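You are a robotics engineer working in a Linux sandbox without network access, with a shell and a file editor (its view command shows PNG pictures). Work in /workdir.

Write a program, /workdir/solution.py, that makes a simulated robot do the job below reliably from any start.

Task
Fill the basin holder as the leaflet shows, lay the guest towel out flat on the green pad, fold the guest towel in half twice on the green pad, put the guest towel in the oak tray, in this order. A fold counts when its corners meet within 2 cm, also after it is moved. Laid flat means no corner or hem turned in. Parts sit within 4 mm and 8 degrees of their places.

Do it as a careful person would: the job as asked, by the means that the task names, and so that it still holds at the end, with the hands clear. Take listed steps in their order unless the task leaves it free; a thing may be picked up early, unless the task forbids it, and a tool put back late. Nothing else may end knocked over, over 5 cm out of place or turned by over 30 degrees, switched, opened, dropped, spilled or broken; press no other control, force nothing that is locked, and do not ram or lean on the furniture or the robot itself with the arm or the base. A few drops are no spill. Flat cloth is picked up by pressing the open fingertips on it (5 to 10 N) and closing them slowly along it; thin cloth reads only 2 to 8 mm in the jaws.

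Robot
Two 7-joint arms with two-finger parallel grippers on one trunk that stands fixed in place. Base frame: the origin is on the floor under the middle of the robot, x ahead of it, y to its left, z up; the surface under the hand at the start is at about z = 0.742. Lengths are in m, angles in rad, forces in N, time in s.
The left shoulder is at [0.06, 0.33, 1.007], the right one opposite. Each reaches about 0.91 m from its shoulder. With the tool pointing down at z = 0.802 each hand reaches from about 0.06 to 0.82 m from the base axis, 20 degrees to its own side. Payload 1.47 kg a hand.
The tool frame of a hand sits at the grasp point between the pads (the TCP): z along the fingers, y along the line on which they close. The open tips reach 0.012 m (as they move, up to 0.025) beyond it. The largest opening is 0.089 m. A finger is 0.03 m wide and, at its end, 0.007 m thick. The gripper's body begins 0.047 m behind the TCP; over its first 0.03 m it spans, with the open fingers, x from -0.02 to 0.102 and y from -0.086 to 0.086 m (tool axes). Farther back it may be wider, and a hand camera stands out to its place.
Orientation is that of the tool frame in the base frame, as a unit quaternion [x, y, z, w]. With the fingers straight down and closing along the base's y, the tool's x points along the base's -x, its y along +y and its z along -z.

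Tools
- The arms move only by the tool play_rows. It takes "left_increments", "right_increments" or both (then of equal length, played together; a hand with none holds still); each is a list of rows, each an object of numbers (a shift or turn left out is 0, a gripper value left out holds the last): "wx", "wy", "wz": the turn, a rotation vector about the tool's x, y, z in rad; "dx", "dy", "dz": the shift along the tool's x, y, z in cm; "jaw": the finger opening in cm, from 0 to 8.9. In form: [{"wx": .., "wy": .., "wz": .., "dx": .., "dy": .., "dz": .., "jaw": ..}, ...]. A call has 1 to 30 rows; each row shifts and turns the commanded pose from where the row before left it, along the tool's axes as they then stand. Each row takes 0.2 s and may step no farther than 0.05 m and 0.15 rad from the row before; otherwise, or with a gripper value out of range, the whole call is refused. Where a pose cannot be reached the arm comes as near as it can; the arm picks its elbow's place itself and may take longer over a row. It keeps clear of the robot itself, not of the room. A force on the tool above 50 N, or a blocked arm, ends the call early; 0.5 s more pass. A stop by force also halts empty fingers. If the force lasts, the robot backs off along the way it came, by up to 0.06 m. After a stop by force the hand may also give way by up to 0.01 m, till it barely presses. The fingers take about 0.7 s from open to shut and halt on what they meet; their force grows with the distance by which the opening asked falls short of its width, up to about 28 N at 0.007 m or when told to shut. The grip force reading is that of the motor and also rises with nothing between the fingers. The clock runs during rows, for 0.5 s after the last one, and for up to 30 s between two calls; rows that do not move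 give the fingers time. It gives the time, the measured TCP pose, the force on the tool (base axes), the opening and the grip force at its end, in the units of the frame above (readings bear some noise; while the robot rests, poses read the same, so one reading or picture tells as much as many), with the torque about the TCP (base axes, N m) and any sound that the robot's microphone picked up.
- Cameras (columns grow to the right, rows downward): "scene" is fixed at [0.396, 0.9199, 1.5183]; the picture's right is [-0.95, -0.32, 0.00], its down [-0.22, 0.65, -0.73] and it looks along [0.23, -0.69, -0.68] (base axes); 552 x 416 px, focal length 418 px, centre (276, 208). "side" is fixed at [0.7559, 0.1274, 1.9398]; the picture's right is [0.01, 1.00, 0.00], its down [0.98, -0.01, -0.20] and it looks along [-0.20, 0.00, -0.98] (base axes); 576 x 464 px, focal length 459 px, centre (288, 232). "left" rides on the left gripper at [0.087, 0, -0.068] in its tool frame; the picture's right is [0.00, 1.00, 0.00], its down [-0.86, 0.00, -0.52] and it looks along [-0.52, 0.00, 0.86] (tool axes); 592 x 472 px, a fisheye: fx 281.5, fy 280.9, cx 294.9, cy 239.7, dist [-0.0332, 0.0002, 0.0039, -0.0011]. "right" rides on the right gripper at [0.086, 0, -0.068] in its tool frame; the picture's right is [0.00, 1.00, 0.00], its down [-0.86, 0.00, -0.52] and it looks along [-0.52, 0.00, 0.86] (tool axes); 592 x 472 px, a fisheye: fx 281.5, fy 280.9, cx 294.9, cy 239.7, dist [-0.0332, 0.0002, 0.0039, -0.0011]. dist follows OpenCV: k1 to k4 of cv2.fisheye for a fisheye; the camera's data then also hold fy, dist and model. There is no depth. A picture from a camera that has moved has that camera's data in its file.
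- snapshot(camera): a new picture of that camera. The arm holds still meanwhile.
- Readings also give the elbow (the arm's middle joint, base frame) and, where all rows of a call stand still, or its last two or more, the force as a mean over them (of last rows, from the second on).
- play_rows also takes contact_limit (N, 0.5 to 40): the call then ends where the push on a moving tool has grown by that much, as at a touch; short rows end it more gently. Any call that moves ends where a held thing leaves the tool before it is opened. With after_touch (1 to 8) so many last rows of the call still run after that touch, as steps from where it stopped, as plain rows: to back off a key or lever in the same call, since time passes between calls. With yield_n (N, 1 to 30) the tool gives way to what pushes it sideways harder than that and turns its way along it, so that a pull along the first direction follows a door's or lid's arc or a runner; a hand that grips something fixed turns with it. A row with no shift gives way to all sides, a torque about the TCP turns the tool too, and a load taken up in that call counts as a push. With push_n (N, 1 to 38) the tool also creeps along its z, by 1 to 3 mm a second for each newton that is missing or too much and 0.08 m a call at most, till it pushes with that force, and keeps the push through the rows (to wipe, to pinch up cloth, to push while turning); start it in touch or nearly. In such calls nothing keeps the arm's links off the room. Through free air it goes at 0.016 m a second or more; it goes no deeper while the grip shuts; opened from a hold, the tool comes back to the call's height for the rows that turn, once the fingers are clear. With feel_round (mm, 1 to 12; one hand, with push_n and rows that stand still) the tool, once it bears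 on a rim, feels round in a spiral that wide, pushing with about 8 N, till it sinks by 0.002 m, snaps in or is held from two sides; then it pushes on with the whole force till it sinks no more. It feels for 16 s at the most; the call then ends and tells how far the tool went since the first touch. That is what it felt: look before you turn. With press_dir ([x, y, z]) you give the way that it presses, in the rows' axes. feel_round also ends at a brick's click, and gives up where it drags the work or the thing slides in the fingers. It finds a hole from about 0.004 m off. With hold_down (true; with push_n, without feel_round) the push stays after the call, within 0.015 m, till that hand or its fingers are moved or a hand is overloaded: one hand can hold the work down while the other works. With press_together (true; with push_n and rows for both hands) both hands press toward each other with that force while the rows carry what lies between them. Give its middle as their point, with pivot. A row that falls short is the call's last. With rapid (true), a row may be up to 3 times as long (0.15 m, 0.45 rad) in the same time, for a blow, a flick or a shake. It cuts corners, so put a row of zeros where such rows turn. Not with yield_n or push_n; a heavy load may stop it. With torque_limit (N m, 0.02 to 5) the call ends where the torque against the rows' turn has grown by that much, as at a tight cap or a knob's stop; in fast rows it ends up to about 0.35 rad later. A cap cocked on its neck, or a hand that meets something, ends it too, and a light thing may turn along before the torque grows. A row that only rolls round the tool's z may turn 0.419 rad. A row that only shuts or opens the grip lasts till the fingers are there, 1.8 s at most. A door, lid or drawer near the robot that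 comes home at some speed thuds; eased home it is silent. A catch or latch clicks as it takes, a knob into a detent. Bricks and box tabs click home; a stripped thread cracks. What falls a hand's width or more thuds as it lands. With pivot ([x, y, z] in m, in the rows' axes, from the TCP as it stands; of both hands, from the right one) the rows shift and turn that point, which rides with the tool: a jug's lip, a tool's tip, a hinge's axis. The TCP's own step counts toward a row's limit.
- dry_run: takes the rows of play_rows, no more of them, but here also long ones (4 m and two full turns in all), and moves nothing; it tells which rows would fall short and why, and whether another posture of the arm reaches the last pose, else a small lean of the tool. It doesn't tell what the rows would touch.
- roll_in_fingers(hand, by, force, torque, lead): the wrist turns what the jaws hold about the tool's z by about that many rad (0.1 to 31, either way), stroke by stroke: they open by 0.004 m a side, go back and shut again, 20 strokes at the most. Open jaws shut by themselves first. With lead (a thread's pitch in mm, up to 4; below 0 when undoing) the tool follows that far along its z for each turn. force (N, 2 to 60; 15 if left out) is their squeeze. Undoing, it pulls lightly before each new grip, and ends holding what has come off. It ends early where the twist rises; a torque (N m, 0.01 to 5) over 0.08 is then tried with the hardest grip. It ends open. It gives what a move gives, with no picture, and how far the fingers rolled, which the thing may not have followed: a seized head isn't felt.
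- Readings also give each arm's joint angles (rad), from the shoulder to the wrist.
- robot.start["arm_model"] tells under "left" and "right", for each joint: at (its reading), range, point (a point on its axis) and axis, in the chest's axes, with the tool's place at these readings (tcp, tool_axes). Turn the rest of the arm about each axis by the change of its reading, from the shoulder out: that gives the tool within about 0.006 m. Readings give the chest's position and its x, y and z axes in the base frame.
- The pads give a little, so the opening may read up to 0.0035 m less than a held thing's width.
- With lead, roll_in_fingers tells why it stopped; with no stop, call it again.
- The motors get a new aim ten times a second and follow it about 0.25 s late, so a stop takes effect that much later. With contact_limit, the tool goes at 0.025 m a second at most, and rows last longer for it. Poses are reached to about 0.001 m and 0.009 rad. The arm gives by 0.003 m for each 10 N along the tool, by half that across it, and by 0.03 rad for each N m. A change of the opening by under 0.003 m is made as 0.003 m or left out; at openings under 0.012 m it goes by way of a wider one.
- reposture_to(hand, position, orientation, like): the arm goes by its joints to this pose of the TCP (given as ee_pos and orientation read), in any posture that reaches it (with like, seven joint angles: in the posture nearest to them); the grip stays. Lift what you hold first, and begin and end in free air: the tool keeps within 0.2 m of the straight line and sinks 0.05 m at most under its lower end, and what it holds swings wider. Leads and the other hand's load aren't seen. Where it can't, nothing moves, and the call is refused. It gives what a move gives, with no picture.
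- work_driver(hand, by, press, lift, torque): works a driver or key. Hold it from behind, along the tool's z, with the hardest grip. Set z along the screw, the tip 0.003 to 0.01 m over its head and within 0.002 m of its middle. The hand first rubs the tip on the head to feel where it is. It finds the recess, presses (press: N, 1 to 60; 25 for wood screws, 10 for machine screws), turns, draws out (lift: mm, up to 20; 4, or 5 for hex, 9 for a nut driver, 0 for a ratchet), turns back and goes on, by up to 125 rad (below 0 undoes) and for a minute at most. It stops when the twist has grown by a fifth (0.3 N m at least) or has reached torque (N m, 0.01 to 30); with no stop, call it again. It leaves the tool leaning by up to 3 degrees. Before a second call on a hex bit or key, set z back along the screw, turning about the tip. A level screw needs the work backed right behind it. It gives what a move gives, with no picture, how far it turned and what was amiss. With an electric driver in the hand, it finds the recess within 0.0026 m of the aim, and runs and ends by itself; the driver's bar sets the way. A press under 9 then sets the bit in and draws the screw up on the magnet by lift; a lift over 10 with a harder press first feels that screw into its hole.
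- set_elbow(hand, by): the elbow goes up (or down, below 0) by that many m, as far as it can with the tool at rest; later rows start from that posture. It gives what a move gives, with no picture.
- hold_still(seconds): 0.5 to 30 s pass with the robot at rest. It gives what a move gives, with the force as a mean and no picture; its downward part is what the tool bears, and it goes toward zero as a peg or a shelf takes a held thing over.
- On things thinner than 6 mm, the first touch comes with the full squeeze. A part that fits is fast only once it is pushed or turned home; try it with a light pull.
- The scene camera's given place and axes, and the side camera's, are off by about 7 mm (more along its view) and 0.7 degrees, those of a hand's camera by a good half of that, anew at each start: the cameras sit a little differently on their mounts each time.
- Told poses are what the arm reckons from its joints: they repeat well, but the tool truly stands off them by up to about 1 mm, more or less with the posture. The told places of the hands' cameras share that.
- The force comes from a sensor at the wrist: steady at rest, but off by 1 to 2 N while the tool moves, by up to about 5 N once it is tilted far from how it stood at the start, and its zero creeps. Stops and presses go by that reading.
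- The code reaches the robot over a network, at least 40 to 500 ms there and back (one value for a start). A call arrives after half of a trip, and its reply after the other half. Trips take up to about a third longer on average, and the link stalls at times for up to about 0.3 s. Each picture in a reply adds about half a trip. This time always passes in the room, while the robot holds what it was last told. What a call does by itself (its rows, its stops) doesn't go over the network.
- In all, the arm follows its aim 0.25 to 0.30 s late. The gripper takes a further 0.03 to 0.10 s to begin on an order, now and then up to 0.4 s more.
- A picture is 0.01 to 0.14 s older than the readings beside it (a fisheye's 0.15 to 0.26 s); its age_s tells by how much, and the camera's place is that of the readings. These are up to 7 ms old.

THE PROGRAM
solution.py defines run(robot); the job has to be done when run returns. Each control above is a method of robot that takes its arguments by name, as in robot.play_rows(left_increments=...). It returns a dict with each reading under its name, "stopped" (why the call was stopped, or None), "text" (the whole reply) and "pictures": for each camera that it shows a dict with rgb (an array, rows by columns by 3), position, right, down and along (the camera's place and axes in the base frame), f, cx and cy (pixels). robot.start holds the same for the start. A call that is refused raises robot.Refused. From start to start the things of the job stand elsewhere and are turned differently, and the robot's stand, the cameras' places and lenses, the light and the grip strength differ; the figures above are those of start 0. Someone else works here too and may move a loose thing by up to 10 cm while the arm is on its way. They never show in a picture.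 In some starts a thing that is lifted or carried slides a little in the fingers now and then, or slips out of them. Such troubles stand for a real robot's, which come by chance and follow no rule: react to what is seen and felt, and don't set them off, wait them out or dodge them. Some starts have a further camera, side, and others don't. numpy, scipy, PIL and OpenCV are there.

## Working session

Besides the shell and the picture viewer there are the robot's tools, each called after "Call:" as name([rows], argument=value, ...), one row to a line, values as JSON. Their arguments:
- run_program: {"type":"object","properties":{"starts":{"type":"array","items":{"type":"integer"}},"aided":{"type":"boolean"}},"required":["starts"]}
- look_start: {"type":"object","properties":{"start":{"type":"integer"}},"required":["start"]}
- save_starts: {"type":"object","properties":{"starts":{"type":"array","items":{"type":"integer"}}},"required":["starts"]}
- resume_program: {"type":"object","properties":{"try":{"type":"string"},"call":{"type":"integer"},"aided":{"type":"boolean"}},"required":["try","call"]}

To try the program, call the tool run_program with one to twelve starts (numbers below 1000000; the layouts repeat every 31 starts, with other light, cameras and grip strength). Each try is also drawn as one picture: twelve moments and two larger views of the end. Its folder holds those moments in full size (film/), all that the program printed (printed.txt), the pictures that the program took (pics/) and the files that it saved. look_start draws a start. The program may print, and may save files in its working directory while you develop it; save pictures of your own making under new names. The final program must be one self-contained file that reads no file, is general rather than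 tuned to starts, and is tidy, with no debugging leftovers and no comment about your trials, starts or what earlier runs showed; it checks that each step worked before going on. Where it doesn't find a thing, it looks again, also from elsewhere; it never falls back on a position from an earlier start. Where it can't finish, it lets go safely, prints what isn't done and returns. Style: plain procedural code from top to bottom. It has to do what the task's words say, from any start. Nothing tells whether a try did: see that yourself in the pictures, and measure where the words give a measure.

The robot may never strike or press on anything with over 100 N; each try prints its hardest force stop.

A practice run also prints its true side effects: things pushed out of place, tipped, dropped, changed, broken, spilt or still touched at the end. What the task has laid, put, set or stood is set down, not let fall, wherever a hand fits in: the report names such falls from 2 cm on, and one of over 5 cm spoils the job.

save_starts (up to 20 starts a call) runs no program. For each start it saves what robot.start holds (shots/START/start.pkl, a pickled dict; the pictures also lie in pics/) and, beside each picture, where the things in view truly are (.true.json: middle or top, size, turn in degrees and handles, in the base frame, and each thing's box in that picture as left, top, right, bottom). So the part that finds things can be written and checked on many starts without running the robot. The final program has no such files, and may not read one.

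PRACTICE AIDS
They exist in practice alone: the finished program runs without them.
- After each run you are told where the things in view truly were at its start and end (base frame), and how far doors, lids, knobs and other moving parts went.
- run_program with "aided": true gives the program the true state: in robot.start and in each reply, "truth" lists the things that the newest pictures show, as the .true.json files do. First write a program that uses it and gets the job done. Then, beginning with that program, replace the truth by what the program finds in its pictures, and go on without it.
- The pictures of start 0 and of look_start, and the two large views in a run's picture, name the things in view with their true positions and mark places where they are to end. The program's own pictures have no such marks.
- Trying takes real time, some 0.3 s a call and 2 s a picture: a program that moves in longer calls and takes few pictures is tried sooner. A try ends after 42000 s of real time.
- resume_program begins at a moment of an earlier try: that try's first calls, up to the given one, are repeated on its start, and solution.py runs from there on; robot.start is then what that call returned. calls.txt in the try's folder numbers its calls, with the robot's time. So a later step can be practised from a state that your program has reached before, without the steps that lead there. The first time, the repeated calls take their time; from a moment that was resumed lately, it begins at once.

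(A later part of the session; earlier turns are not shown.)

```bash
cd /workdir/dev; cat p4_towel.py; for f in e6lib.py e6.py e7.py e8.py; do echo "#### $f"; cat $f; done
```

```text
# ---------------------------------------------------------------- seeing the towel

def towel_colour(view):
    strength = view["red"] + view["blue"]
    core = ndimage.binary_opening(view["free"] & (strength > 0.72) & (view["blue"] > 0.3), iterations=2)
    return ndimage.binary_propagation(core, mask=view["free"] & (strength > 0.5) & (view["blue"] > 0.2))


def towel_cells(views, z):
    """The cells of the table's map at the height z that are towel in a view and bare in none."""
    cloth, bare = np.zeros(CELLS.shape[:2], bool), np.zeros(CELLS.shape[:2], bool)
    for view in views:
        pixels, mask = project(view, on_z(CELLS, z)), towel_colour(view)
        cloth |= sample(mask, pixels) > 0.5
        bare |= sample(view["free"] & ~mask & (view["light"] > 4.0), pixels) > 0.5
    return ndimage.binary_fill_holes(largest(ndimage.binary_opening(cloth & ~bare, iterations=1)))


def lookout(hand, middle):
    """The pose from which this hand's camera sees the table round middle."""
    yaw = -SIDE[hand] * np.pi / 2
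    return at(middle + [0, SIDE[hand] * 0.21], 0.98), tool(yaw, 0.42)


def survey(hands=HANDS, z=PAD_Z + 0.005, middle=None):
    """Raise the hands given, look at the towel with them, and give its cells."""
    middle = known["spot"] if middle is None else middle
    ways = {hand: [at(aimed(hand), max(aimed(hand)[2], 0.88)), lookout(hand, middle)] for hand in hands}
    go(ways, jaw=0.088, rest=1)
    cells = towel_cells([look(hand) for hand in hands], z)
    dbg_map(cells)  #DBG
    if cells.sum() * CELL ** 2 < 0.008:
        raise Trouble("the towel is not in view")
    return cells


def outline_of(cells):
    """The outline of these cells, anticlockwise, as points one cell apart."""
    line = max(cv2.findContours(cells.astype(np.uint8), cv2.RETR_EXTERNAL, cv2.CHAIN_APPROX_NONE)[0], key=len)[:, 0]
    line = ndimage.gaussian_filter1d(CELLS[line[:, 1], line[:, 0]], 1.2, axis=0, mode="wrap")
    if cv2.contourArea(line.astype(np.float32), oriented=True) < 0:
        line = line[::-1]
    run = np.r_[0, np.cumsum(np.linalg.norm(np.diff(line, axis=0), axis=1))]
    return np.stack([np.interp(np.arange(0, run[-1], CELL), run, line[:, k]) for k in (0, 1)], -1)


def tips_of(cells):
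    """The outline's corners: each one's place, its angle, and the ways and straight lengths of its two edges."""
    line = outline_of(cells)
    forth, back = np.roll(line, -10, 0) - line, np.roll(line, 10, 0) - line
    angles = (bearing(back.T) - bearing(forth.T)) % (2 * np.pi)
    tips = []
    for index in np.flatnonzero((angles < 2.35) & (angles == ndimage.minimum_filter1d(angles, 17, mode="wrap"))):
        tip, feet = {"place": line[index]}, []
        for name, sense in (("forth", 1), ("back", -1)):
            edge = line[(index + sense * np.arange(3, 100)) % len(line)]
            tip[name] = unit(edge[12:20].mean(0) - edge[:6].mean(0))
            off = np.abs((edge - edge[:20].mean(0)) @ across(tip[name])) > 0.004 + 0.25 * CELL * np.arange(len(edge))
            tip[name + "_length"] = CELL * (3 + np.argmax(np.r_[off, True]))
            feet.append(edge[:6].mean(0) @ across(tip[name]) - sense * CELL / 2)
        meeting = np.linalg.lstsq([across(tip["forth"]), across(tip["back"])], feet, rcond=None)[0]
        if np.linalg.norm(meeting - tip["place"]) < 0.01:
            tip["place"] = meeting
        tip["angle"] = (bearing(tip["back"]) - bearing(tip["forth"])) % (2 * np.pi)
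        tip["inward"] = heading(bearing(tip["forth"]) + tip["angle"] / 2)
        tips.append(tip)
    return tips


def squareness(tip):
    """From 0 to 1: how much a tip looks like a corner of the cloth."""
    return np.exp(-((tip["angle"] - np.pi / 2) / 0.5) ** 2) * min(1, min(tip["forth_length"], tip["back_length"]) / 0.05)


def rectangle_of(cells):
    """The middle, the way of the long side (leftward), the two lengths, and the share that the cells fill."""
    middle, size, degrees = cv2.minAreaRect(outline_of(cells).astype(np.float32))
    way = heading(np.radians(degrees + (90 if size[0] < size[1] else 0)))
    return np.array(middle), way * np.sign(way[1]), max(size), min(size), cells.sum() * CELL ** 2 / np.prod(size)


def pinch_place(cells, tip, yaw, width):
    """The place nearest to a tip where both fingertips stand on the cloth."""
    near = np.linalg.norm(CELLS - tip["place"], axis=-1) < 0.09
    places = CELLS[near & cells]
    feet = np.array([a * heading(yaw) + b * across(heading(yaw))
                     for a in (-0.013, 0, 0.013) for b in (-width / 2 - 0.006, 0, width / 2 + 0.006)])
    index = np.rint((places[:, None] + feet - CELLS[0, 0]) / CELL).astype(int)
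    index = np.clip(index, 0, np.array(cells.shape) - 1)
    misses = (~cells[index[..., 0], index[..., 1]]).sum(1)
    return places[np.argmin(0.012 * misses + np.linalg.norm(places - tip["place"], axis=1))]


# ---------------------------------------------------------------- handling cloth

PINCH = 0.06
LOW = PAD_Z + 0.047


def holds_cloth(hand):
    return 0.0012 < opening(hand) < 0.04


def standing(hand, place, yaw, width, z):
    """The pose whose fingertips stand at this place; beyond the upright reach it leans outward."""
    for lean in np.arange(0, 1.1, 0.05):
        axes = tool(yaw, lean) if lean == 0 else tool(outward(hand, place), lean)
        point = at(place, z) - tip_reach(width) * axes[:, 2] + 0.014 * axes[:, 0] * min(1, lean / 0.1)
        if in_reach(hand, point, axes):
            return point, axes
    raise Trouble("the towel is out of reach")


def stand_on(grips, width, z):
    """Bring the fingertips down to just over the cloth at each hand's (place, yaw)."""
    poses = {hand: standing(hand, place, yaw, width, z) for hand, (place, yaw) in grips.items()}
    go({hand: [(at(point, max(point[2] + 0.02, min(aimed(hand)[2], 0.86))), axes), (point + 0.015 * UP, axes), point]
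        for hand, (point, axes) in poses.items()}, jaw=width)


def press_rows(rows, push):
    """Play these rows with the fingertips pressed on the cloth."""
    done = play({hand: [{"dz": 0.0}] * 3 + part for hand, part in rows.items()}, push_n=push)
    known["aim"].update({hand: pose(hand) for hand in rows})
    return done


def pinch(grips, width=PINCH, z=PAD_Z + 0.02):
    """Press the open fingertips on the cloth at each hand's (place, yaw) and close them slowly."""
    for wider in (0.0, 0.01, 0.02):
        start = min(width + wider, 0.088)
        stand_on(grips, start, z)
        dbg_state("above", list(grips))  #DBG
        widths = list(np.arange(start, 0.013, -V["step"])[1:]) + [0.0]
        rows = [{"jaw": 100.0 * w, "dx": 0.06 * (-1) ** k} for k, w in enumerate(widths)] + [{"dz": 0.0}] * 2
        press_rows({hand: rows for hand in grips}, V["push"])
        dbg_state("shut", list(grips))  #DBG
        move({hand: [aimed(hand, 0.025 * UP)] for hand in grips}, speed=0.1)
        grips = {hand: grip for hand, grip in grips.items() if not holds_cloth(hand)}
        if not grips:
            return
        dbg("MISSED", list(grips))  #DBG
    raise Trouble("a pinch caught no cloth")


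def carry(ways, **options):
    """A move with the towel in these hands."""
    go(ways, **options)
    if not all(holds_cloth(hand) for hand in ways):
        raise Trouble("the towel slipped out of the fingers")


def hand_span():
    return (aimed("left") - aimed("right"))[:2] @ known["along"]


def draw_taut(most):
    """Draw the hands apart till the cloth between them pulls, up to the span given; give the span."""
    along = at(known["along"], 0)
    if not move({hand: [aimed(hand, SIDE[hand] * along * (most - hand_span()) / 2)] for hand in HANDS}, speed=0.025, contact_limit=2.5):
        dbg_state("taut")  #DBG
    if not all(holds_cloth(hand) for hand in HANDS):
        raise Trouble("the towel slipped out of the fingers")
    return hand_span()


def both_ends(middle, span):
    return {hand: middle + SIDE[hand] * known["along"] * span / 2 for hand in HANDS}


def hang_up(ends, yaws, way, hang, drag=0.04):
    """Lift cloth that hangs so far to where it is laid from, moving along way, to these ends."""
    carry({hand: [aimed(hand, 0.03 * UP), leaning(hand, at(ends[hand] - way * (hang + drag), PAD_Z + hang + 0.035), yaws[hand])]
           for hand in ends}, speed=0.2)


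def lay_down(ends, yaws, way, z=LOW, tilt=0.0):
    """Lower the hanging cloth along a slope, so that it trails behind the hands."""
    ways = {}
    for hand, end in ends.items():
        ways[hand] = [leaning(hand, at(end - 0.03 * way, z + 0.014), yaws[hand]), leaning(hand, at(end, z), yaws[hand])]
        if tilt:
            ways[hand] = [(point, tool(yaws[hand], tilt, bearing(-way))) for point, _ in ways[hand]]
    carry(ways, speed=0.16)


def release(hands, way, width=0.03):
    """Open the fingers so that the trailing one stays put, and lift them off."""
    go({hand: [aimed(hand, at(way * width / 2, 0))] for hand in hands}, jaw=width, speed=0.04)
    dbg_state("opened")  #DBG
    go({hand: [aimed(hand, at(0.01 * way, 0.05))] for hand in hands}, speed=0.12)


def let_go():
    """Put down whatever cloth the hands hold, and open them."""
    known["aim"] = {hand: pose(hand) for hand in HANDS}
    high = [hand for hand in HANDS if holds_cloth(hand) and aimed(hand)[2] > 0.83]
    if high:
        ends = both_ends(known["spot"] + 0.1 * across(known["along"]), 0.26)
        move({hand: [leaning(hand, at(ends[hand], 0.82), bearing(known["aim"][hand][1][:, 0]))] for hand in high}, speed=0.15)
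    set_jaws(HANDS, 0.05)


# ---------------------------------------------------------------- laying the towel flat

def inward_yaws():
    return {hand: bearing(-SIDE[hand] * known["along"]) for hand in HANDS}


def lay_long_edge(yaws, insets, span, sense):
    """Hang the towel by the long edge in the hands and lay it on its spot, away from the robot if sense is 1."""
    way = -sense * across(known["along"])
    inset = np.mean([insets[hand][1] for hand in HANDS])
    middle = known["spot"] + way * (TOWEL_SHORT / 2 - inset - 0.03) + known["along"] * (insets["right"][0] - insets["left"][0]) / 2
    full = TOWEL_LONG - insets["left"][0] - insets["right"][0]
    hang_up(both_ends(middle, min(span, full - 0.025)), yaws, way, TOWEL_SHORT - inset)
    span = draw_taut(full + 0.015)
    dbg_state("hung %.3f of %.3f" % (span, full))  #DBG
    lay_down(both_ends(middle, span - 0.003), yaws, way)
    dbg_state("laid")  #DBG
    release(HANDS, way)


def pinch_tip(hand, cells, tip):
    """Pinch a tip with the jaws closing along its middle line; give how far from the tip the hold is."""
    yaw = easy_yaw(hand, tip["place"], bearing(across(tip["inward"])))
    yaw = bearing(standing(hand, tip["place"] + 0.045 * tip["inward"], yaw, PINCH, PAD_Z)[1][:, 0])
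    place = pinch_place(cells, tip, yaw, PINCH)
    dbg("tip", tip["place"], tip["angle"], place, yaw)  #DBG
    pinch({hand: (place, yaw)})
    return np.linalg.norm(place - tip["place"])


def edge_grip(cells, tip, edge):
    """The (place, yaw) for pinching a corner with the pleat along this edge, and its insets along and across it."""
    place = pinch_place(cells, tip, bearing(edge), PINCH)
    return (place, bearing(edge)), ((place - tip["place"]) @ edge, abs((place - tip["place"]) @ across(edge)))


def shake_out(cells):
    """Open a heap: hang it by a tip, then by its diagonal, then by a long edge."""
    spot, along, far = known["spot"], known["along"], -across(known["along"])
    diagonal = np.hypot(TOWEL_LONG, TOWEL_SHORT)
    middle = CELLS[cells].mean(0)
    tips = [tip for tip in tips_of(cells) if np.linalg.norm(tip["place"] - shoulder("right")[:2]) < 0.89]
    if not tips:
        raise Trouble("no tip of the towel is in reach")
    tip = max(tips, key=lambda tip: np.linalg.norm(tip["place"] - middle) + 0.04 * squareness(tip) - 0.03 * tip["angle"]
              - 0.25 * (tip["place"] - middle) @ along)
    go({"left": [(at(spot + 0.36 * along - 0.1 * far, 1.02), tool(-np.pi / 2))]})
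    right_inset = pinch_tip("right", cells, tip)

    # Hung by any point, the towel's lowest point is a corner; it is drawn out as the tail of a strip.
    yaws = {hand: bearing(far) for hand in HANDS}
    line, top = spot - 0.03 * far, PAD_Z + diagonal - right_inset + 0.03
    carry({"right": [aimed("right", 0.06 * UP), leaning("right", at(line + 0.08 * along, top - 0.1), yaws["right"]),
                     leaning("right", at(line + 0.1 * along, top), yaws["right"])]}, speed=0.2, rest=2)
    dbg_state("up")  #DBG
    carry({"right": [leaning("right", at(line - 0.37 * along, 0.92), yaws["right"])]}, speed=0.17)
    dbg_state("strip")  #DBG
    cells = survey(["left"], middle=line - 0.07 * along)
    tip = max(tips_of(cells), key=lambda tip: (tip["place"] - line) @ along + 0.03 * squareness(tip))
    left_inset = pinch_tip("left", cells, tip)

    # Laid down by the diagonal, the towel shows its other two corners.
    full = diagonal - right_inset - left_inset
    left_end = spot - 0.12 * far + 0.14 * along
    hang_up(both_ends(left_end - along * full / 2, full - 0.07), yaws, -far, TOWEL_LONG * TOWEL_SHORT / diagonal)
    span = draw_taut(full + 0.01)
    dbg_state("diagonal %.3f of %.3f" % (span, full))  #DBG
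    ends = both_ends(left_end - along * span / 2, span - 0.003)
    lay_down(ends, yaws, -far, 0.81)
    dbg_state("W")  #DBG
    set_jaws(["right"], 0.03)
    cells = survey(["right"], middle=spot - 0.02 * along)
    tips = [tip for tip in tips_of(cells) if (left_end - tip["place"]) @ along > 0.2 and (tip["place"] - left_end) @ far > 0.08]
    if not tips:
        raise Trouble("the towel shows no side corner")
    tip = max(tips, key=lambda tip: (tip["place"] - left_end) @ far + 0.05 * squareness(tip))
    grip, insets = edge_grip(cells, tip, tip["forth"])
    dbg("side", tip["place"], tip["angle"], grip)  #DBG
    pinch({"right": grip})
    lay_long_edge({"left": V["yaw"], "right": inward_yaws()["right"]}, {"left": (0.7 * left_inset,) * 2, "right": insets}, TOWEL_LONG, 1)
    return 1


def long_edge(cells, last_sense):
    """The left and right tip of the long edge to take up next and the sense to lay it in, or None."""
    best, best_score = None, 0.2
    tips = tips_of(cells)
    for first in tips:
        for second in tips:
            chord = second["place"] - first["place"]
            length, way = np.linalg.norm(chord), unit(chord)
            if not 0.3 < length < TOWEL_LONG + 0.025 or abs(way @ known["along"]) < 0.7:
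                continue
            if ((CELLS[cells] - first["place"]) @ across(way) < -0.06).mean() > 0.02:
                continue
            sense = int(np.sign(way @ known["along"]))
            score = np.sqrt(squareness(first) * squareness(second)) * (length / TOWEL_LONG) ** 2
            score *= max(0, min(first["forth"] @ way, -second["back"] @ way)) * (0.6 if sense == last_sense else 1)
            if score > best_score:
                best, best_score = (({"right": first, "left": second} if sense > 0 else {"left": first, "right": second}), sense), score
    dbg("long edge", best_score, best and (best[1], [(t["place"], round(t["angle"], 2)) for t in best[0].values()]))  #DBG
    return best


def lay_again(cells, tips, sense):
    """Pinch both corners of a long edge and lay the towel anew."""
    grips, insets = {}, {}
    for hand, tip in tips.items():
        grips[hand], insets[hand] = edge_grip(cells, tip, tip["back"] if SIDE[hand] == sense else tip["forth"])
    pinch(grips)
    lay_long_edge(inward_yaws(), insets, hand_span(), sense)


def corners_of(cells):
    """The outline's points nearest to its rectangle's corners, by hand and by sense (1 for the far ones)."""
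    middle, along, long, short, _ = rectangle_of(cells)
    line = np.r_[outline_of(cells), [tip["place"] for tip in tips_of(cells)]]
    return {(hand, sense): line[np.argmax((line - middle) @ (SIDE[hand] * along - sense * across(along)))]
            for hand in HANDS for sense in (1, -1)}


def stroke(strokes):
    """Draw the closed fingertips over the cloth, for each hand from a place by a shift."""
    yaws = inward_yaws()
    stand_on({hand: (place, yaws[hand]) for hand, (place, _) in strokes.items()}, 0.0, PAD_Z + 0.02)
    count = int(np.ceil(max(np.linalg.norm(shift) for _, shift in strokes.values()) / 0.006))
    press_rows({hand: [dict(zip(("dx", "dy", "dz"), (100 * known["aim"][hand][1].T @ at(shift / count, 0)).tolist()))] * count
                for hand, (_, shift) in strokes.items()}, V["stroke"])
    dbg_state("stroked")  #DBG


def is_flat(cells):
    _, _, long, short, fill = rectangle_of(cells)
    dbg("rectangle", *rectangle_of(cells), cells.sum() * CELL ** 2)  #DBG
    return long > TOWEL_LONG - 0.012 and short > TOWEL_SHORT - 0.012 and fill > 0.97


def fold_lengthwise(cells):
    """Lift the towel by its middle line, so that the halves hang together, and lay it down again."""
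    corners, yaws, along = corners_of(cells), inward_yaws(), known["along"]
    grips = {}
    for hand in HANDS:
        edge = SIDE[hand] * across(unit(corners[hand, -1] - corners[hand, 1]))
        grips[hand] = (corners[hand, 1] + corners[hand, -1]) / 2 + 0.017 * edge, bearing(edge)
    pinch(grips)
    way = across(along)
    middle = known["spot"] + 0.05 * way
    hang_up(both_ends(middle, hand_span()), yaws, way, TOWEL_SHORT / 2, 0.03)
    dbg_state("hung")  #DBG
    lay_down(both_ends(middle, hand_span()), yaws, way, tilt=V["tilt"])
    dbg_state("laid")  #DBG
    release(HANDS, way)


#### e6lib.py
V=dict(step=0.0032,push=7.0)
def edge_pinch(grips,push=7.0,sweep=0.5,pics=False):
    """hand -> (edge point, inward, yaw, width, thick)"""
    ways={};rows={}
    n=int(max(g[3] for g in grips.values())/0.004)
    for h,(e,inw,yaw,w,th) in grips.items():
        tilt=np.arcsin(th/w); axes=tool(yaw,tilt,bearing(inw))
        p=at(e+inw*(w/2*np.cos(tilt)-0.005),PAD_Z+th/2)-tip_reach(w)*axes[:,2]
        ways[h]=[(at(p,0.85),axes),(p+0.02*UP,axes),p+0.008*UP]
        d=100*axes.T@at(inw*sweep*w/n,0)
        rows[h]=[dict(dx=float(d[0]),dy=float(d[1]),jaw=float(100*x) if x>0.012 else 0.0) for x in np.linspace(w,0,n+1)[1:]]+[{'dz':0.0}]*2
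    play({h:[{'jaw':100*g[3]}] for h,g in grips.items()})
    go(ways); press_rows(rows,push); dbg_state('shut',list(grips))
    move({h:[aimed(h,0.03*UP)] for h in grips},speed=0.1); dbg_state('lifted',list(grips))
    if pics:
        for h in grips: look(h)
def edge_grips(C,far,wl,wr,th=0.005):
    """C: dict (hand,sense)->corner"""
    g={}
    for h,w in (('left',wl),('right',wr)):
        e=unit(C[OTHER[h],far]-C[h,far]); inw=across(e)*SIDE[h]*-far
        g[h]=(C[h,far]+0.018*e,inw,bearing(e),w,th)
    return g
def true_corners():
    C=TC(); m=C.mean(0)
    return {(h,s):C[np.argmax((C-m)@[s,SIDE[h]])] for h in HANDS for s in (1,-1)}
def sweep_release(hands,way,pics=False,reach=0.045):
    set_jaws(hands,0.022); dbg_state('open1',hands)
    if pics:
        for h in hands: look(h)
    go({h:[aimed(h,at(way*0.02,0))] for h in hands},jaw=0.06,speed=0.05); dbg_state('open2',hands)
    if pics:
        for h in hands: look(h)
    go({h:[aimed(h,at(way*reach,0.0)),aimed(h,at(way*(reach+0.01),0.04))] for h in hands},speed=0.08); dbg_state('swept',hands)
#### e6.py
def run(robot):
    resume(robot); X=np.array([1.0,0]); yaws=inward_yaws(); known['along']=np.array([0,1.0])
    go({h:[aimed(h,0.05*UP)] for h in HANDS}); survey()
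    edge_pinch(edge_grips(true_corners(),1,0.045,0.045),pics=True)
    mid=np.array([0.43+0.04,-0.1]); sp=hand_span()
    hang_up(both_ends(mid,sp-0.01),yaws,-X,0.23,0.04); sp=draw_taut(0.41); dbg_state('hung')
    gap={'left':0.006,'right':0.014}
    go({h:[(at(p+0.03*X,PAD_Z+0.03+0.04),tool(yaws[h])),at(p,PAD_Z+0.006+0.024+gap[h])] for h,p in both_ends(mid,sp-0.003).items()},speed=0.14); dbg_state('laid')
    sweep_release(HANDS,-X,True); survey()
    C=true_corners()
    edge_pinch(edge_grips(C,1,0.045,0.045),pics=True)
    ways={}
    for h in HANDS:
        p0=aimed(h)[:2]; p1=C[h,-1]-SIDE[h]*0.018*known['along']+0.04*X
        L=np.linalg.norm(p1-p0)
        ways[h]=[(at((p0+p1)/2,PAD_Z+0.024+L/2+0.005),tool(yaws[h])),at(p1+0.025*X,PAD_Z+0.024+0.012+0.025),at(p1,PAD_Z+0.024+0.012+0.010)]
    go(ways,speed=0.12); dbg_state('over')
    sweep_release(HANDS,-X,True); survey()
#### e7.py
def run(robot):
    try: run2(robot)
    except Trouble as e: dbg('TROUBLE',e)
def run2(robot):
    resume(robot); X=np.array([1.0,0]); Y=np.array([0,1.0]); known['along']=Y
    C=TC(); L=C[C[:,1]>-0.1].mean(0); R=C[C[:,1]<-0.1].mean(0)
    way=unit(R-L); side=across(way)
    go({'left':[(at([0.45,0.45],1.05),tool(-1.57))]}); reposture('right',at([0.48,0.05],0.9),tool(0))
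    h='right'
    edge_pinch({h:(L+0.055*side,way,bearing(side),0.05,0.011)},pics=True)
    p0=aimed(h)[:2]; p1=R+0.055*side-0.045*way; D=np.linalg.norm(p1-p0); ax=tool(bearing(side))
    go({h:[(at((p0+p1)/2,PAD_Z+0.024+D/2+0.005),ax),at(p1-0.025*way,PAD_Z+0.024+0.024+0.025),at(p1,PAD_Z+0.024+0.024+0.010)]},speed=0.12); dbg_state('over')
    look(h)
    sweep_release([h],way,True); survey(); reposture('right',at([0.48,-0.3],0.9),tool(0))
    C=TC(); E=C.mean(0)
    edge_pinch({h:(E+0.045*side,-way,bearing(side),0.06,0.022)},pics=True)
    tray=np.array([0.488,-0.49]); ax=tool(-np.pi/2)
    end=tray+X*(0.107-0.055-0.02)+0.02*Y*-1
    go({h:[(aimed(h,[0,0.08,0.1]),tool(0)),aimed(h,[0,0.1,0.2]),(at(end-0.19*X,0.746+0.024+0.2),ax)]},speed=0.15,rest=2); dbg_state('hung'); look(h); look('left')
    go({h:[at(end-0.03*X,0.746+0.024+0.024+0.035),at(end,0.746+0.024+0.024+0.012)]},speed=0.12); dbg_state('laid')
    sweep_release([h],X,True)
    go({h:[(at(tray-0.05*X,0.98),tool(0,0.2))]},rest=2); look(h); dbg_state('end')
#### e8.py
def run(robot):
    try: run2(robot)
    except Trouble as e: dbg('TROUBLE',e)
def run2(robot):
    resume(robot); X=np.array([1.0,0]); Y=np.array([0,1.0]); known['along']=Y; h='right'
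    reposture('right',at([0.48,-0.3],0.9),tool(0)); go({'left':[(at([0.45,0.45],1.05),tool(-1.57))]})
    E=TC().mean(0)
    edge_pinch({h:(E+0.05*X,Y,0.0,0.055,0.022)})
    tray=np.array([0.488,-0.49]); ax=tool(np.pi/2)
    end=tray+X*(0.107-0.055)+0.012*Y
    go({h:[(aimed(h,[0,0.08,0.1]),tool(0)),aimed(h,[0,0.1,0.2]),(at(end-0.19*X,0.746+0.024+0.2),ax)]},speed=0.15,rest=2); dbg_state('hung')
    go({h:[at(end-0.03*X,0.746+0.024+0.024+0.035),at(end,0.746+0.024+0.024+0.008)]},speed=0.12); dbg_state('laid'); look(h)
    set_jaws([h],0.03); dbg_state('open1',[h])
    go({h:[aimed(h,[0.026,0,0])]},jaw=0.085,speed=0.05); dbg_state('open2',[h]); look(h)
    go({h:[aimed(h,0.06*UP)]},speed=0.1); dbg_state('up',[h]); look(h)
    E=TC().mean(0)
    edge_pinch({h:(E+0.03*Y,-X,np.pi/2,0.055,0.026)})
    end=np.array([0.5,-0.3])
    go({h:[aimed(h,[-0.08,0,0.1]),aimed(h,[-0.1,0,0.2]),(at(end+0.19*Y,0.742+0.024+0.2),tool(0))]},speed=0.15,rest=2); dbg_state('hung')
    go({h:[at(end+0.03*Y,0.742+0.024+0.024+0.035),(at(end,0.742+0.02+0.024+0.008),tool(0,0.6,-np.pi/2))]},speed=0.12); dbg_state('laid'); look(h)
    set_jaws([h],0.03); dbg_state('open1',[h])
    go({h:[aimed(h,[0,-0.022,0.015])]},jaw=0.085,speed=0.05); dbg_state('open2',[h]); look(h)
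    go({h:[aimed(h,0.06*UP)]},speed=0.1); dbg_state('up',[h]); look(h)
```

Call:
run_program(starts=[1,5,9,13,18,23,25,26,29,30], aided=true)

```text
start 1: the program ran to its end; ended at 312 s after 186 calls; force stops 0; side effects: none; picture: runs/015_start1/film.png
truly, at the start (base frame, m): basin holder middle [0.63, 0.32, 0.755], turned 174.0 degrees; toothbrush tube middle [0.857, 0.379, 0.79], turned -126.0 degrees; tooth beaker middle [0.556, 0.471, 0.783], turned -85.0 degrees; mouthwash bottle middle [0.7, 0.47, 0.782], turned -135.0 degrees; hand cream bottle middle [0.476, 0.45, 0.782], turned -165.0 degrees; wrapped soap middle [0.637, 0.478, 0.762], turned 85.0 degrees; guest towel middle [0.626, -0.018, 0.764], its own corners [[0.511, -0.042, 0.745], [0.615, -0.096, 0.745], [0.759, -0.117, 0.745], [0.531, -0.035, 0.787]], 26% lying open; green pad top [0.678, 0.0, 0.742], turned -90.0 degrees; towel tray top [0.638, -0.39, 0.746], turned -90.0 degrees; oak tray middle [0.638, -0.39, 0.754], turned -90.0 degrees
truly, at the end (base frame, m): basin holder middle [0.629, 0.315, 0.755], turned 172.0 degrees; toothbrush tube middle [0.73, 0.301, 0.798], turned -126.0 degrees; tooth beaker middle [0.556, 0.471, 0.783], turned -85.0 degrees; mouthwash bottle middle [0.7, 0.47, 0.782], turned -135.0 degrees; hand cream bottle middle [0.476, 0.45, 0.782], turned -165.0 degrees; wrapped soap middle [0.637, 0.478, 0.762], turned 85.0 degrees; guest towel middle [0.626, -0.018, 0.764], its own corners [[0.511, -0.042, 0.745], [0.615, -0.096, 0.745], [0.759, -0.117, 0.745], [0.531, -0.035, 0.787]], 26% lying open; green pad top [0.678, 0.0, 0.742], turned -90.0 degrees; towel tray top [0.638, -0.39, 0.746], turned -90.0 degrees; oak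 tray middle [0.638, -0.39, 0.754], turned -90.0 degrees
Trying again, as the toothbrush tube does not sit in its socket
Trying again, as the tooth beaker is no longer where it was
Trying again, as the fingers missed the tooth beaker
Trying again, as the tooth beaker is no longer where it was
Trying again, as the tooth beaker was not found standing
Trying again, as the tooth beaker was not found standing
Trying again, as the tooth beaker was not found standing
FAILED the tooth beaker could not be put in the holder

start 5: the program ran to its end; ended at 260 s after 167 calls; force stops 0; side effects: none; picture: runs/015_start5/film.png
truly, at the start (base frame, m): basin holder middle [0.614, 0.315, 0.757], turned -107.0 degrees; toothbrush tube middle [0.745, 0.398, 0.79], turned -115.0 degrees; tooth beaker middle [0.471, 0.467, 0.783], turned 91.0 degrees; mouthwash bottle middle [0.785, 0.525, 0.782], turned 133.0 degrees; hand cream bottle middle [0.499, 0.555, 0.782], turned 148.0 degrees; wrapped soap middle [0.578, 0.498, 0.762], turned -104.0 degrees; guest towel middle [0.673, 0.01, 0.764], its own corners [[0.566, 0.026, 0.745], [0.638, -0.059, 0.747], [0.787, -0.114, 0.745], [0.582, 0.019, 0.803]], 26% lying open; green pad top [0.628, 0.05, 0.742], turned -90.0 degrees; towel tray top [0.588, -0.34, 0.746], turned -90.0 degrees; oak tray middle [0.588, -0.34, 0.754], turned -90.0 degrees
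truly, at the end (base frame, m): basin holder middle [0.614, 0.359, 0.756], turned -128.0 degrees; toothbrush tube middle [0.677, 0.441, 0.798], turned -121.0 degrees; tooth beaker middle [0.646, 0.401, 0.791], turned 101.0 degrees; mouthwash bottle middle [0.613, 0.359, 0.791], turned 174.0 degrees; hand cream bottle middle [0.583, 0.32, 0.791], turned 159.0 degrees; wrapped soap middle [0.554, 0.284, 0.773], turned -128.0 degrees; guest towel middle [0.673, 0.01, 0.764], its own corners [[0.566, 0.026, 0.745], [0.638, -0.059, 0.747], [0.787, -0.114, 0.745], [0.582, 0.019, 0.803]], 26% lying open; green pad top [0.628, 0.05, 0.742], turned -90.0 degrees; towel tray top [0.588, -0.34, 0.746], turned -90.0 degrees; oak tray middle [0.588, -0.34, 0.754], turned -90.0 degrees
Trying again, as the toothbrush tube does not sit in its socket
Trying again, as the tooth beaker does not sit in its socket
FAILED the holder was not found

start 9: the program ran to its end; ended at 53 s after 27 calls; force stops 0; side effects: none; picture: runs/015_start9/film.png
truly, at the start (base frame, m): basin holder middle [0.5, 0.264, 0.757], turned 123.0 degrees; toothbrush tube middle [0.625, 0.421, 0.79], turned -63.0 degrees; tooth beaker middle [0.349, 0.56, 0.783], turned -66.0 degrees; mouthwash bottle middle [0.559, 0.491, 0.782], turned 5.0 degrees; hand cream bottle middle [0.454, 0.49, 0.782], turned -164.0 degrees; wrapped soap middle [0.64, 0.348, 0.762], turned 43.0 degrees; guest towel middle [0.58, 0.021, 0.765], its own corners [[0.476, -0.04, 0.745], [0.575, -0.056, 0.751], [0.727, -0.049, 0.749], [0.499, -0.013, 0.798]], 26% lying open; towel tray top [0.488, -0.39, 0.746], turned -90.0 degrees; oak tray middle [0.488, -0.39, 0.754], turned -90.0 degrees
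truly, at the end (base frame, m): basin holder middle [0.5, 0.264, 0.757], turned 123.0 degrees; toothbrush tube middle [0.625, 0.421, 0.79], turned -63.0 degrees; tooth beaker middle [0.349, 0.56, 0.783], turned -66.0 degrees; mouthwash bottle middle [0.559, 0.491, 0.782], turned 5.0 degrees; hand cream bottle middle [0.454, 0.49, 0.782], turned -164.0 degrees; wrapped soap middle [0.64, 0.348, 0.762], turned 43.0 degrees; guest towel middle [0.58, 0.021, 0.765], its own corners [[0.476, -0.04, 0.745], [0.575, -0.056, 0.751], [0.727, -0.049, 0.749], [0.499, -0.013, 0.798]], 26% lying open; green pad top [0.528, 0.0, 0.742], turned -90.0 degrees; towel tray top [0.488, -0.39, 0.746], turned -90.0 degrees; oak tray middle [0.488, -0.39, 0.754], turned -90.0 degrees
FAILED the holder was not found

start 13: the program ran to its end; ended at 313 s after 194 calls; force stops 0; side effects: none; picture: runs/015_start13/film.png
truly, at the start (base frame, m): basin holder middle [0.563, 0.431, 0.755], turned -172.0 degrees; toothbrush tube middle [0.713, 0.548, 0.79], turned -65.0 degrees; tooth beaker middle [0.808, 0.38, 0.783], turned -133.0 degrees; mouthwash bottle middle [0.425, 0.547, 0.782], turned -13.0 degrees; hand cream bottle middle [0.595, 0.564, 0.782], turned -95.0 degrees; wrapped soap middle [0.644, 0.538, 0.762], turned 164.0 degrees; guest towel middle [0.645, 0.107, 0.763], its own corners [[0.529, 0.129, 0.745], [0.616, 0.033, 0.746], [0.756, -0.021, 0.745], [0.547, 0.109, 0.793]], 27% lying open; green pad top [0.628, 0.1, 0.742], turned -90.0 degrees; towel tray top [0.588, -0.29, 0.746], turned -90.0 degrees; oak tray middle [0.588, -0.29, 0.754], turned -90.0 degrees
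truly, at the end (base frame, m): basin holder middle [0.563, 0.43, 0.755], turned -172.0 degrees; toothbrush tube middle [0.664, 0.445, 0.798], turned -64.0 degrees; tooth beaker middle [0.614, 0.438, 0.791], turned -118.0 degrees; mouthwash bottle middle [0.425, 0.547, 0.782], turned -13.0 degrees; hand cream bottle middle [0.595, 0.564, 0.782], turned -95.0 degrees; wrapped soap middle [0.644, 0.538, 0.762], turned 164.0 degrees; guest towel middle [0.645, 0.107, 0.763], its own corners [[0.529, 0.129, 0.745], [0.616, 0.033, 0.746], [0.756, -0.021, 0.745], [0.547, 0.109, 0.793]], 27% lying open; green pad top [0.628, 0.1, 0.742], turned -90.0 degrees; towel tray top [0.588, -0.29, 0.746], turned -90.0 degrees; oak tray middle [0.588, -0.29, 0.754], turned -90.0 degrees
Trying again, as the tooth beaker does not sit in its socket
Trying again, as the tooth beaker is no longer where it was
Trying again, as the tooth beaker is no longer where it was
Trying again, as the tooth beaker is no longer where it was
Trying again, as the tooth beaker is no longer where it was
Trying again, as the tooth beaker is no longer where it was
FAILED the tooth beaker could not be put in the holder

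start 18: the program ran to its end; ended at 261 s after 154 calls; force stops 0; side effects: none; picture: runs/015_start18/film.png
truly, at the start (base frame, m): basin holder middle [0.591, 0.255, 0.756], turned 12.0 degrees; toothbrush tube middle [0.772, 0.254, 0.79], turned -96.0 degrees; tooth beaker middle [0.635, 0.411, 0.783], turned -116.0 degrees; mouthwash bottle middle [0.923, 0.13, 0.782], turned 163.0 degrees; hand cream bottle middle [0.487, 0.401, 0.782], turned 160.0 degrees; wrapped soap middle [0.832, 0.309, 0.762], turned -28.0 degrees; guest towel middle [0.637, -0.066, 0.765], its own corners [[0.518, -0.054, 0.745], [0.61, -0.137, 0.745], [0.759, -0.183, 0.745], [0.541, -0.064, 0.789]], 27% lying open; green pad top [0.628, -0.05, 0.742], turned -90.0 degrees; towel tray top [0.588, -0.44, 0.746], turned -90.0 degrees; oak tray middle [0.588, -0.44, 0.754], turned -90.0 degrees
truly, at the end (base frame, m): basin holder middle [0.592, 0.254, 0.756], turned 12.0 degrees; toothbrush tube middle [0.492, 0.233, 0.8], turned -112.0 degrees; tooth beaker middle [0.144, 0.449, 0.027], turned -92.0 degrees; mouthwash bottle middle [0.923, 0.13, 0.782], turned 163.0 degrees; hand cream bottle middle [0.487, 0.401, 0.782], turned 160.0 degrees; wrapped soap middle [0.832, 0.309, 0.762], turned -28.0 degrees; guest towel middle [0.637, -0.066, 0.765], its own corners [[0.518, -0.054, 0.745], [0.61, -0.137, 0.745], [0.759, -0.183, 0.745], [0.541, -0.064, 0.789]], 27% lying open; green pad top [0.628, -0.05, 0.742], turned -90.0 degrees; towel tray top [0.588, -0.44, 0.746], turned -90.0 degrees; oak tray middle [0.588, -0.44, 0.754], turned -90.0 degrees
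Trying again, as the tooth beaker does not sit in its socket
Trying again, as the tooth beaker does not sit in its socket
Trying again, as the tooth beaker does not sit in its socket
Trying again, as the fingers missed the tooth beaker
Trying again, as the fingers missed the tooth beaker
Trying again, as the tooth beaker is no longer where it was
FAILED the tooth beaker could not be put in the holder

start 23: the program ran to its end; ended at 492 s after 272 calls; force stops 0; side effects: wrapped soap on the floor; picture: runs/015_start23/film.png
truly, at the start (base frame, m): basin holder middle [0.744, 0.213, 0.757], turned -122.0 degrees; toothbrush tube middle [0.757, 0.409, 0.79], turned -102.0 degrees; tooth beaker middle [0.524, 0.329, 0.783], turned -84.0 degrees; mouthwash bottle middle [0.617, 0.431, 0.782], turned 108.0 degrees; hand cream bottle middle [0.522, 0.416, 0.782], turned 158.0 degrees; wrapped soap middle [0.676, 0.39, 0.762], turned -154.0 degrees; guest towel middle [0.674, -0.084, 0.764], its own corners [[0.568, -0.053, 0.745], [0.645, -0.155, 0.746], [0.786, -0.215, 0.745], [0.586, -0.071, 0.809]], 27% lying open; green pad top [0.678, -0.05, 0.742], turned -90.0 degrees; towel tray top [0.638, -0.44, 0.746], turned -90.0 degrees; oak tray middle [0.638, -0.44, 0.754], turned -90.0 degrees
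truly, at the end (base frame, m): basin holder middle [0.743, 0.212, 0.757], turned -123.0 degrees; toothbrush tube middle [0.799, 0.299, 0.799], turned -105.0 degrees; tooth beaker middle [0.771, 0.256, 0.792], turned -74.0 degrees; mouthwash bottle middle [0.742, 0.211, 0.791], turned 154.0 degrees; hand cream bottle middle [0.715, 0.171, 0.792], turned -172.0 degrees; wrapped soap middle [0.385, 0.671, 0.009], turned 91.0 degrees; guest towel middle [0.674, -0.084, 0.764], its own corners [[0.568, -0.053, 0.745], [0.645, -0.155, 0.746], [0.786, -0.215, 0.745], [0.586, -0.071, 0.809]], 27% lying open; green pad top [0.678, -0.05, 0.742], turned -90.0 degrees; towel tray top [0.638, -0.44, 0.746], turned -90.0 degrees; oak tray middle [0.638, -0.44, 0.754], turned -90.0 degrees
Trying again, as the tooth beaker is no longer where it was
Trying again, as the tooth beaker is no longer where it was
Trying again, as the tooth beaker does not sit in its socket
Trying again, as the wrapped soap does not go into its socket
Trying again, as the holder has moved
Trying again, as the wrapped soap does not sit in its socket
Trying again, as the wrapped soap was not found standing
Trying again, as the wrapped soap was not found standing
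Trying again, as the wrapped soap was not found standing
FAILED the wrapped soap could not be put in the holder

start 25: the program ran to its end; ended at 257 s after 138 calls; force stops 0; side effects: none; picture: runs/015_start25/film.png
truly, at the start (base frame, m): basin holder middle [0.493, 0.244, 0.755], turned -1.0 degrees; toothbrush tube middle [0.569, 0.31, 0.79], turned -70.0 degrees; tooth beaker middle [0.372, 0.418, 0.783], turned -104.0 degrees; mouthwash bottle middle [0.668, 0.228, 0.782], turned 60.0 degrees; hand cream bottle middle [0.411, 0.319, 0.782], turned -98.0 degrees; wrapped soap middle [0.803, 0.098, 0.762], turned -52.0 degrees; guest towel middle [0.484, -0.116, 0.764], its own corners [[0.38, -0.168, 0.745], [0.47, -0.193, 0.753], [0.604, -0.22, 0.745], [0.404, -0.141, 0.803]], 26% lying open; green pad top [0.528, -0.1, 0.742], turned -90.0 degrees; towel tray top [0.488, -0.49, 0.746], turned -90.0 degrees
truly, at the end (base frame, m): basin holder middle [0.493, 0.244, 0.755], turned -1.0 degrees; toothbrush tube middle [0.53, 0.11, 0.792], turned -95.0 degrees; tooth beaker middle [0.372, 0.418, 0.783], turned -104.0 degrees; mouthwash bottle middle [0.668, 0.228, 0.782], turned 60.0 degrees; hand cream bottle middle [0.411, 0.319, 0.782], turned -98.0 degrees; wrapped soap middle [0.803, 0.098, 0.762], turned -52.0 degrees; guest towel middle [0.484, -0.116, 0.764], its own corners [[0.38, -0.168, 0.745], [0.47, -0.193, 0.753], [0.604, -0.22, 0.745], [0.404, -0.141, 0.803]], 26% lying open; green pad top [0.528, -0.1, 0.742], turned -90.0 degrees; towel tray top [0.488, -0.49, 0.746], turned -90.0 degrees; oak tray middle [0.488, -0.49, 0.754], turned -90.0 degrees
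Trying again, as the basin holder is no longer where it was
Trying again, as the basin holder is no longer where it was
Trying again, as the basin holder is no longer where it was
FAILED the holder was not found

start 26: the program ran to its end; ended at 43 s after 27 calls; force stops 0; side effects: none; picture: runs/015_start26/film.png
truly, at the start (base frame, m): basin holder middle [0.576, 0.256, 0.755], turned 4.0 degrees; toothbrush tube middle [0.691, 0.353, 0.79], turned -60.0 degrees; tooth beaker middle [0.613, 0.443, 0.783], turned 42.0 degrees; mouthwash bottle middle [0.769, 0.254, 0.782], turned 46.0 degrees; hand cream bottle middle [0.596, 0.351, 0.782], turned -32.0 degrees; wrapped soap middle [0.831, 0.374, 0.762], turned 86.0 degrees; guest towel middle [0.665, -0.075, 0.764], its own corners [[0.568, -0.132, 0.745], [0.661, -0.153, 0.751], [0.811, -0.154, 0.747], [0.582, -0.107, 0.798]], 27% lying open; green pad top [0.678, -0.05, 0.742], turned -90.0 degrees; towel tray top [0.638, -0.44, 0.746], turned -90.0 degrees; oak tray middle [0.638, -0.44, 0.754], turned -90.0 degrees
truly, at the end (base frame, m): basin holder middle [0.576, 0.256, 0.755], turned 4.0 degrees; toothbrush tube middle [0.691, 0.353, 0.79], turned -60.0 degrees; tooth beaker middle [0.613, 0.443, 0.783], turned 42.0 degrees; mouthwash bottle middle [0.769, 0.254, 0.782], turned 46.0 degrees; hand cream bottle middle [0.596, 0.351, 0.782], turned -32.0 degrees; wrapped soap middle [0.831, 0.374, 0.762], turned 86.0 degrees; guest towel middle [0.665, -0.075, 0.764], its own corners [[0.568, -0.132, 0.745], [0.661, -0.153, 0.751], [0.811, -0.154, 0.747], [0.582, -0.107, 0.798]], 27% lying open; green pad top [0.678, -0.05, 0.742], turned -90.0 degrees; towel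 tray top [0.638, -0.44, 0.746], turned -90.0 degrees; oak tray middle [0.638, -0.44, 0.754], turned -90.0 degrees
FAILED the holder was not found

start 29: the program ran to its end; ended at 278 s after 176 calls; force stops 0; side effects: none; picture: runs/015_start29/film.png
truly, at the start (base frame, m): basin holder middle [0.51, 0.282, 0.755], turned 2.0 degrees; toothbrush tube middle [0.657, 0.358, 0.79], turned -116.0 degrees; tooth beaker middle [0.56, 0.418, 0.783], turned -57.0 degrees; mouthwash bottle middle [0.758, 0.255, 0.782], turned -55.0 degrees; hand cream bottle middle [0.463, 0.44, 0.782], turned -62.0 degrees; wrapped soap middle [0.674, 0.273, 0.762], turned -57.0 degrees; guest towel middle [0.589, -0.011, 0.764], its own corners [[0.481, -0.047, 0.745], [0.581, -0.09, 0.745], [0.741, -0.1, 0.745], [0.492, -0.032, 0.791]], 27% lying open; green pad top [0.578, -0.05, 0.742], turned -90.0 degrees; towel tray top [0.538, -0.44, 0.746], turned -90.0 degrees; oak tray middle [0.538, -0.44, 0.754], turned -90.0 degrees
truly, at the end (base frame, m): basin holder middle [0.51, 0.281, 0.755], turned 3.0 degrees; toothbrush tube middle [0.408, 0.276, 0.798], turned -131.0 degrees; tooth beaker middle [0.653, 0.467, 0.767], turned -62.0 degrees; mouthwash bottle middle [0.758, 0.255, 0.782], turned -55.0 degrees; hand cream bottle middle [0.463, 0.44, 0.782], turned -62.0 degrees; wrapped soap middle [0.674, 0.273, 0.762], turned -57.0 degrees; guest towel middle [0.589, -0.011, 0.764], its own corners [[0.481, -0.047, 0.745], [0.581, -0.09, 0.745], [0.741, -0.1, 0.745], [0.492, -0.032, 0.791]], 27% lying open; green pad top [0.578, -0.05, 0.742], turned -90.0 degrees; towel tray top [0.538, -0.44, 0.746], turned -90.0 degrees; oak tray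 middle [0.538, -0.44, 0.754], turned -90.0 degrees
Trying again, as a move was cut short: stopped in row 4 (left hand): the held thing left the tool; the commanded pose is now the measured one
Trying again, as the tooth beaker is no longer where it was
Trying again, as the tooth beaker is no longer where it was
Trying again, as the tooth beaker is no longer where it was
Trying again, as the tooth beaker is no longer where it was
Trying again, as the tooth beaker is no longer where it was
FAILED the tooth beaker could not be put in the holder

start 30: the program ran to its end; ended at 320 s after 180 calls; force stops 0; side effects: none; picture: runs/015_start30/film.png
truly, at the start (base frame, m): basin holder middle [0.605, 0.271, 0.757], turned -83.0 degrees; toothbrush tube middle [0.734, 0.407, 0.79], turned -104.0 degrees; tooth beaker middle [0.477, 0.481, 0.783], turned -72.0 degrees; mouthwash bottle middle [0.716, 0.458, 0.782], turned 43.0 degrees; hand cream bottle middle [0.439, 0.334, 0.782], turned -77.0 degrees; wrapped soap middle [0.716, 0.349, 0.762], turned -58.0 degrees; guest towel middle [0.588, -0.029, 0.762], its own corners [[0.482, -0.019, 0.745], [0.566, -0.093, 0.745], [0.716, -0.153, 0.745], [0.499, -0.037, 0.803]], 28% lying open; green pad top [0.628, 0.0, 0.742], turned -90.0 degrees; towel tray top [0.588, -0.39, 0.746], turned -90.0 degrees; oak tray middle [0.588, -0.39, 0.754], turned -90.0 degrees
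truly, at the end (base frame, m): basin holder middle [0.604, 0.31, 0.756], turned -89.0 degrees; toothbrush tube middle [0.603, 0.412, 0.798], turned -52.0 degrees; tooth beaker middle [0.603, 0.362, 0.791], turned -139.0 degrees; mouthwash bottle middle [0.603, 0.308, 0.791], turned -54.0 degrees; hand cream bottle middle [0.605, 0.26, 0.791], turned -145.0 degrees; wrapped soap middle [0.605, 0.213, 0.773], turned -89.0 degrees; guest towel middle [0.588, -0.029, 0.762], its own corners [[0.482, -0.019, 0.745], [0.566, -0.093, 0.745], [0.716, -0.153, 0.745], [0.499, -0.037, 0.803]], 28% lying open; green pad top [0.628, 0.0, 0.742], turned -90.0 degrees; towel tray top [0.588, -0.39, 0.746], turned -90.0 degrees; oak tray middle [0.588, -0.39, 0.754], turned -90.0 degrees
Trying again, as the tooth beaker is no longer where it was
Trying again, as the tooth beaker does not sit in its socket
```

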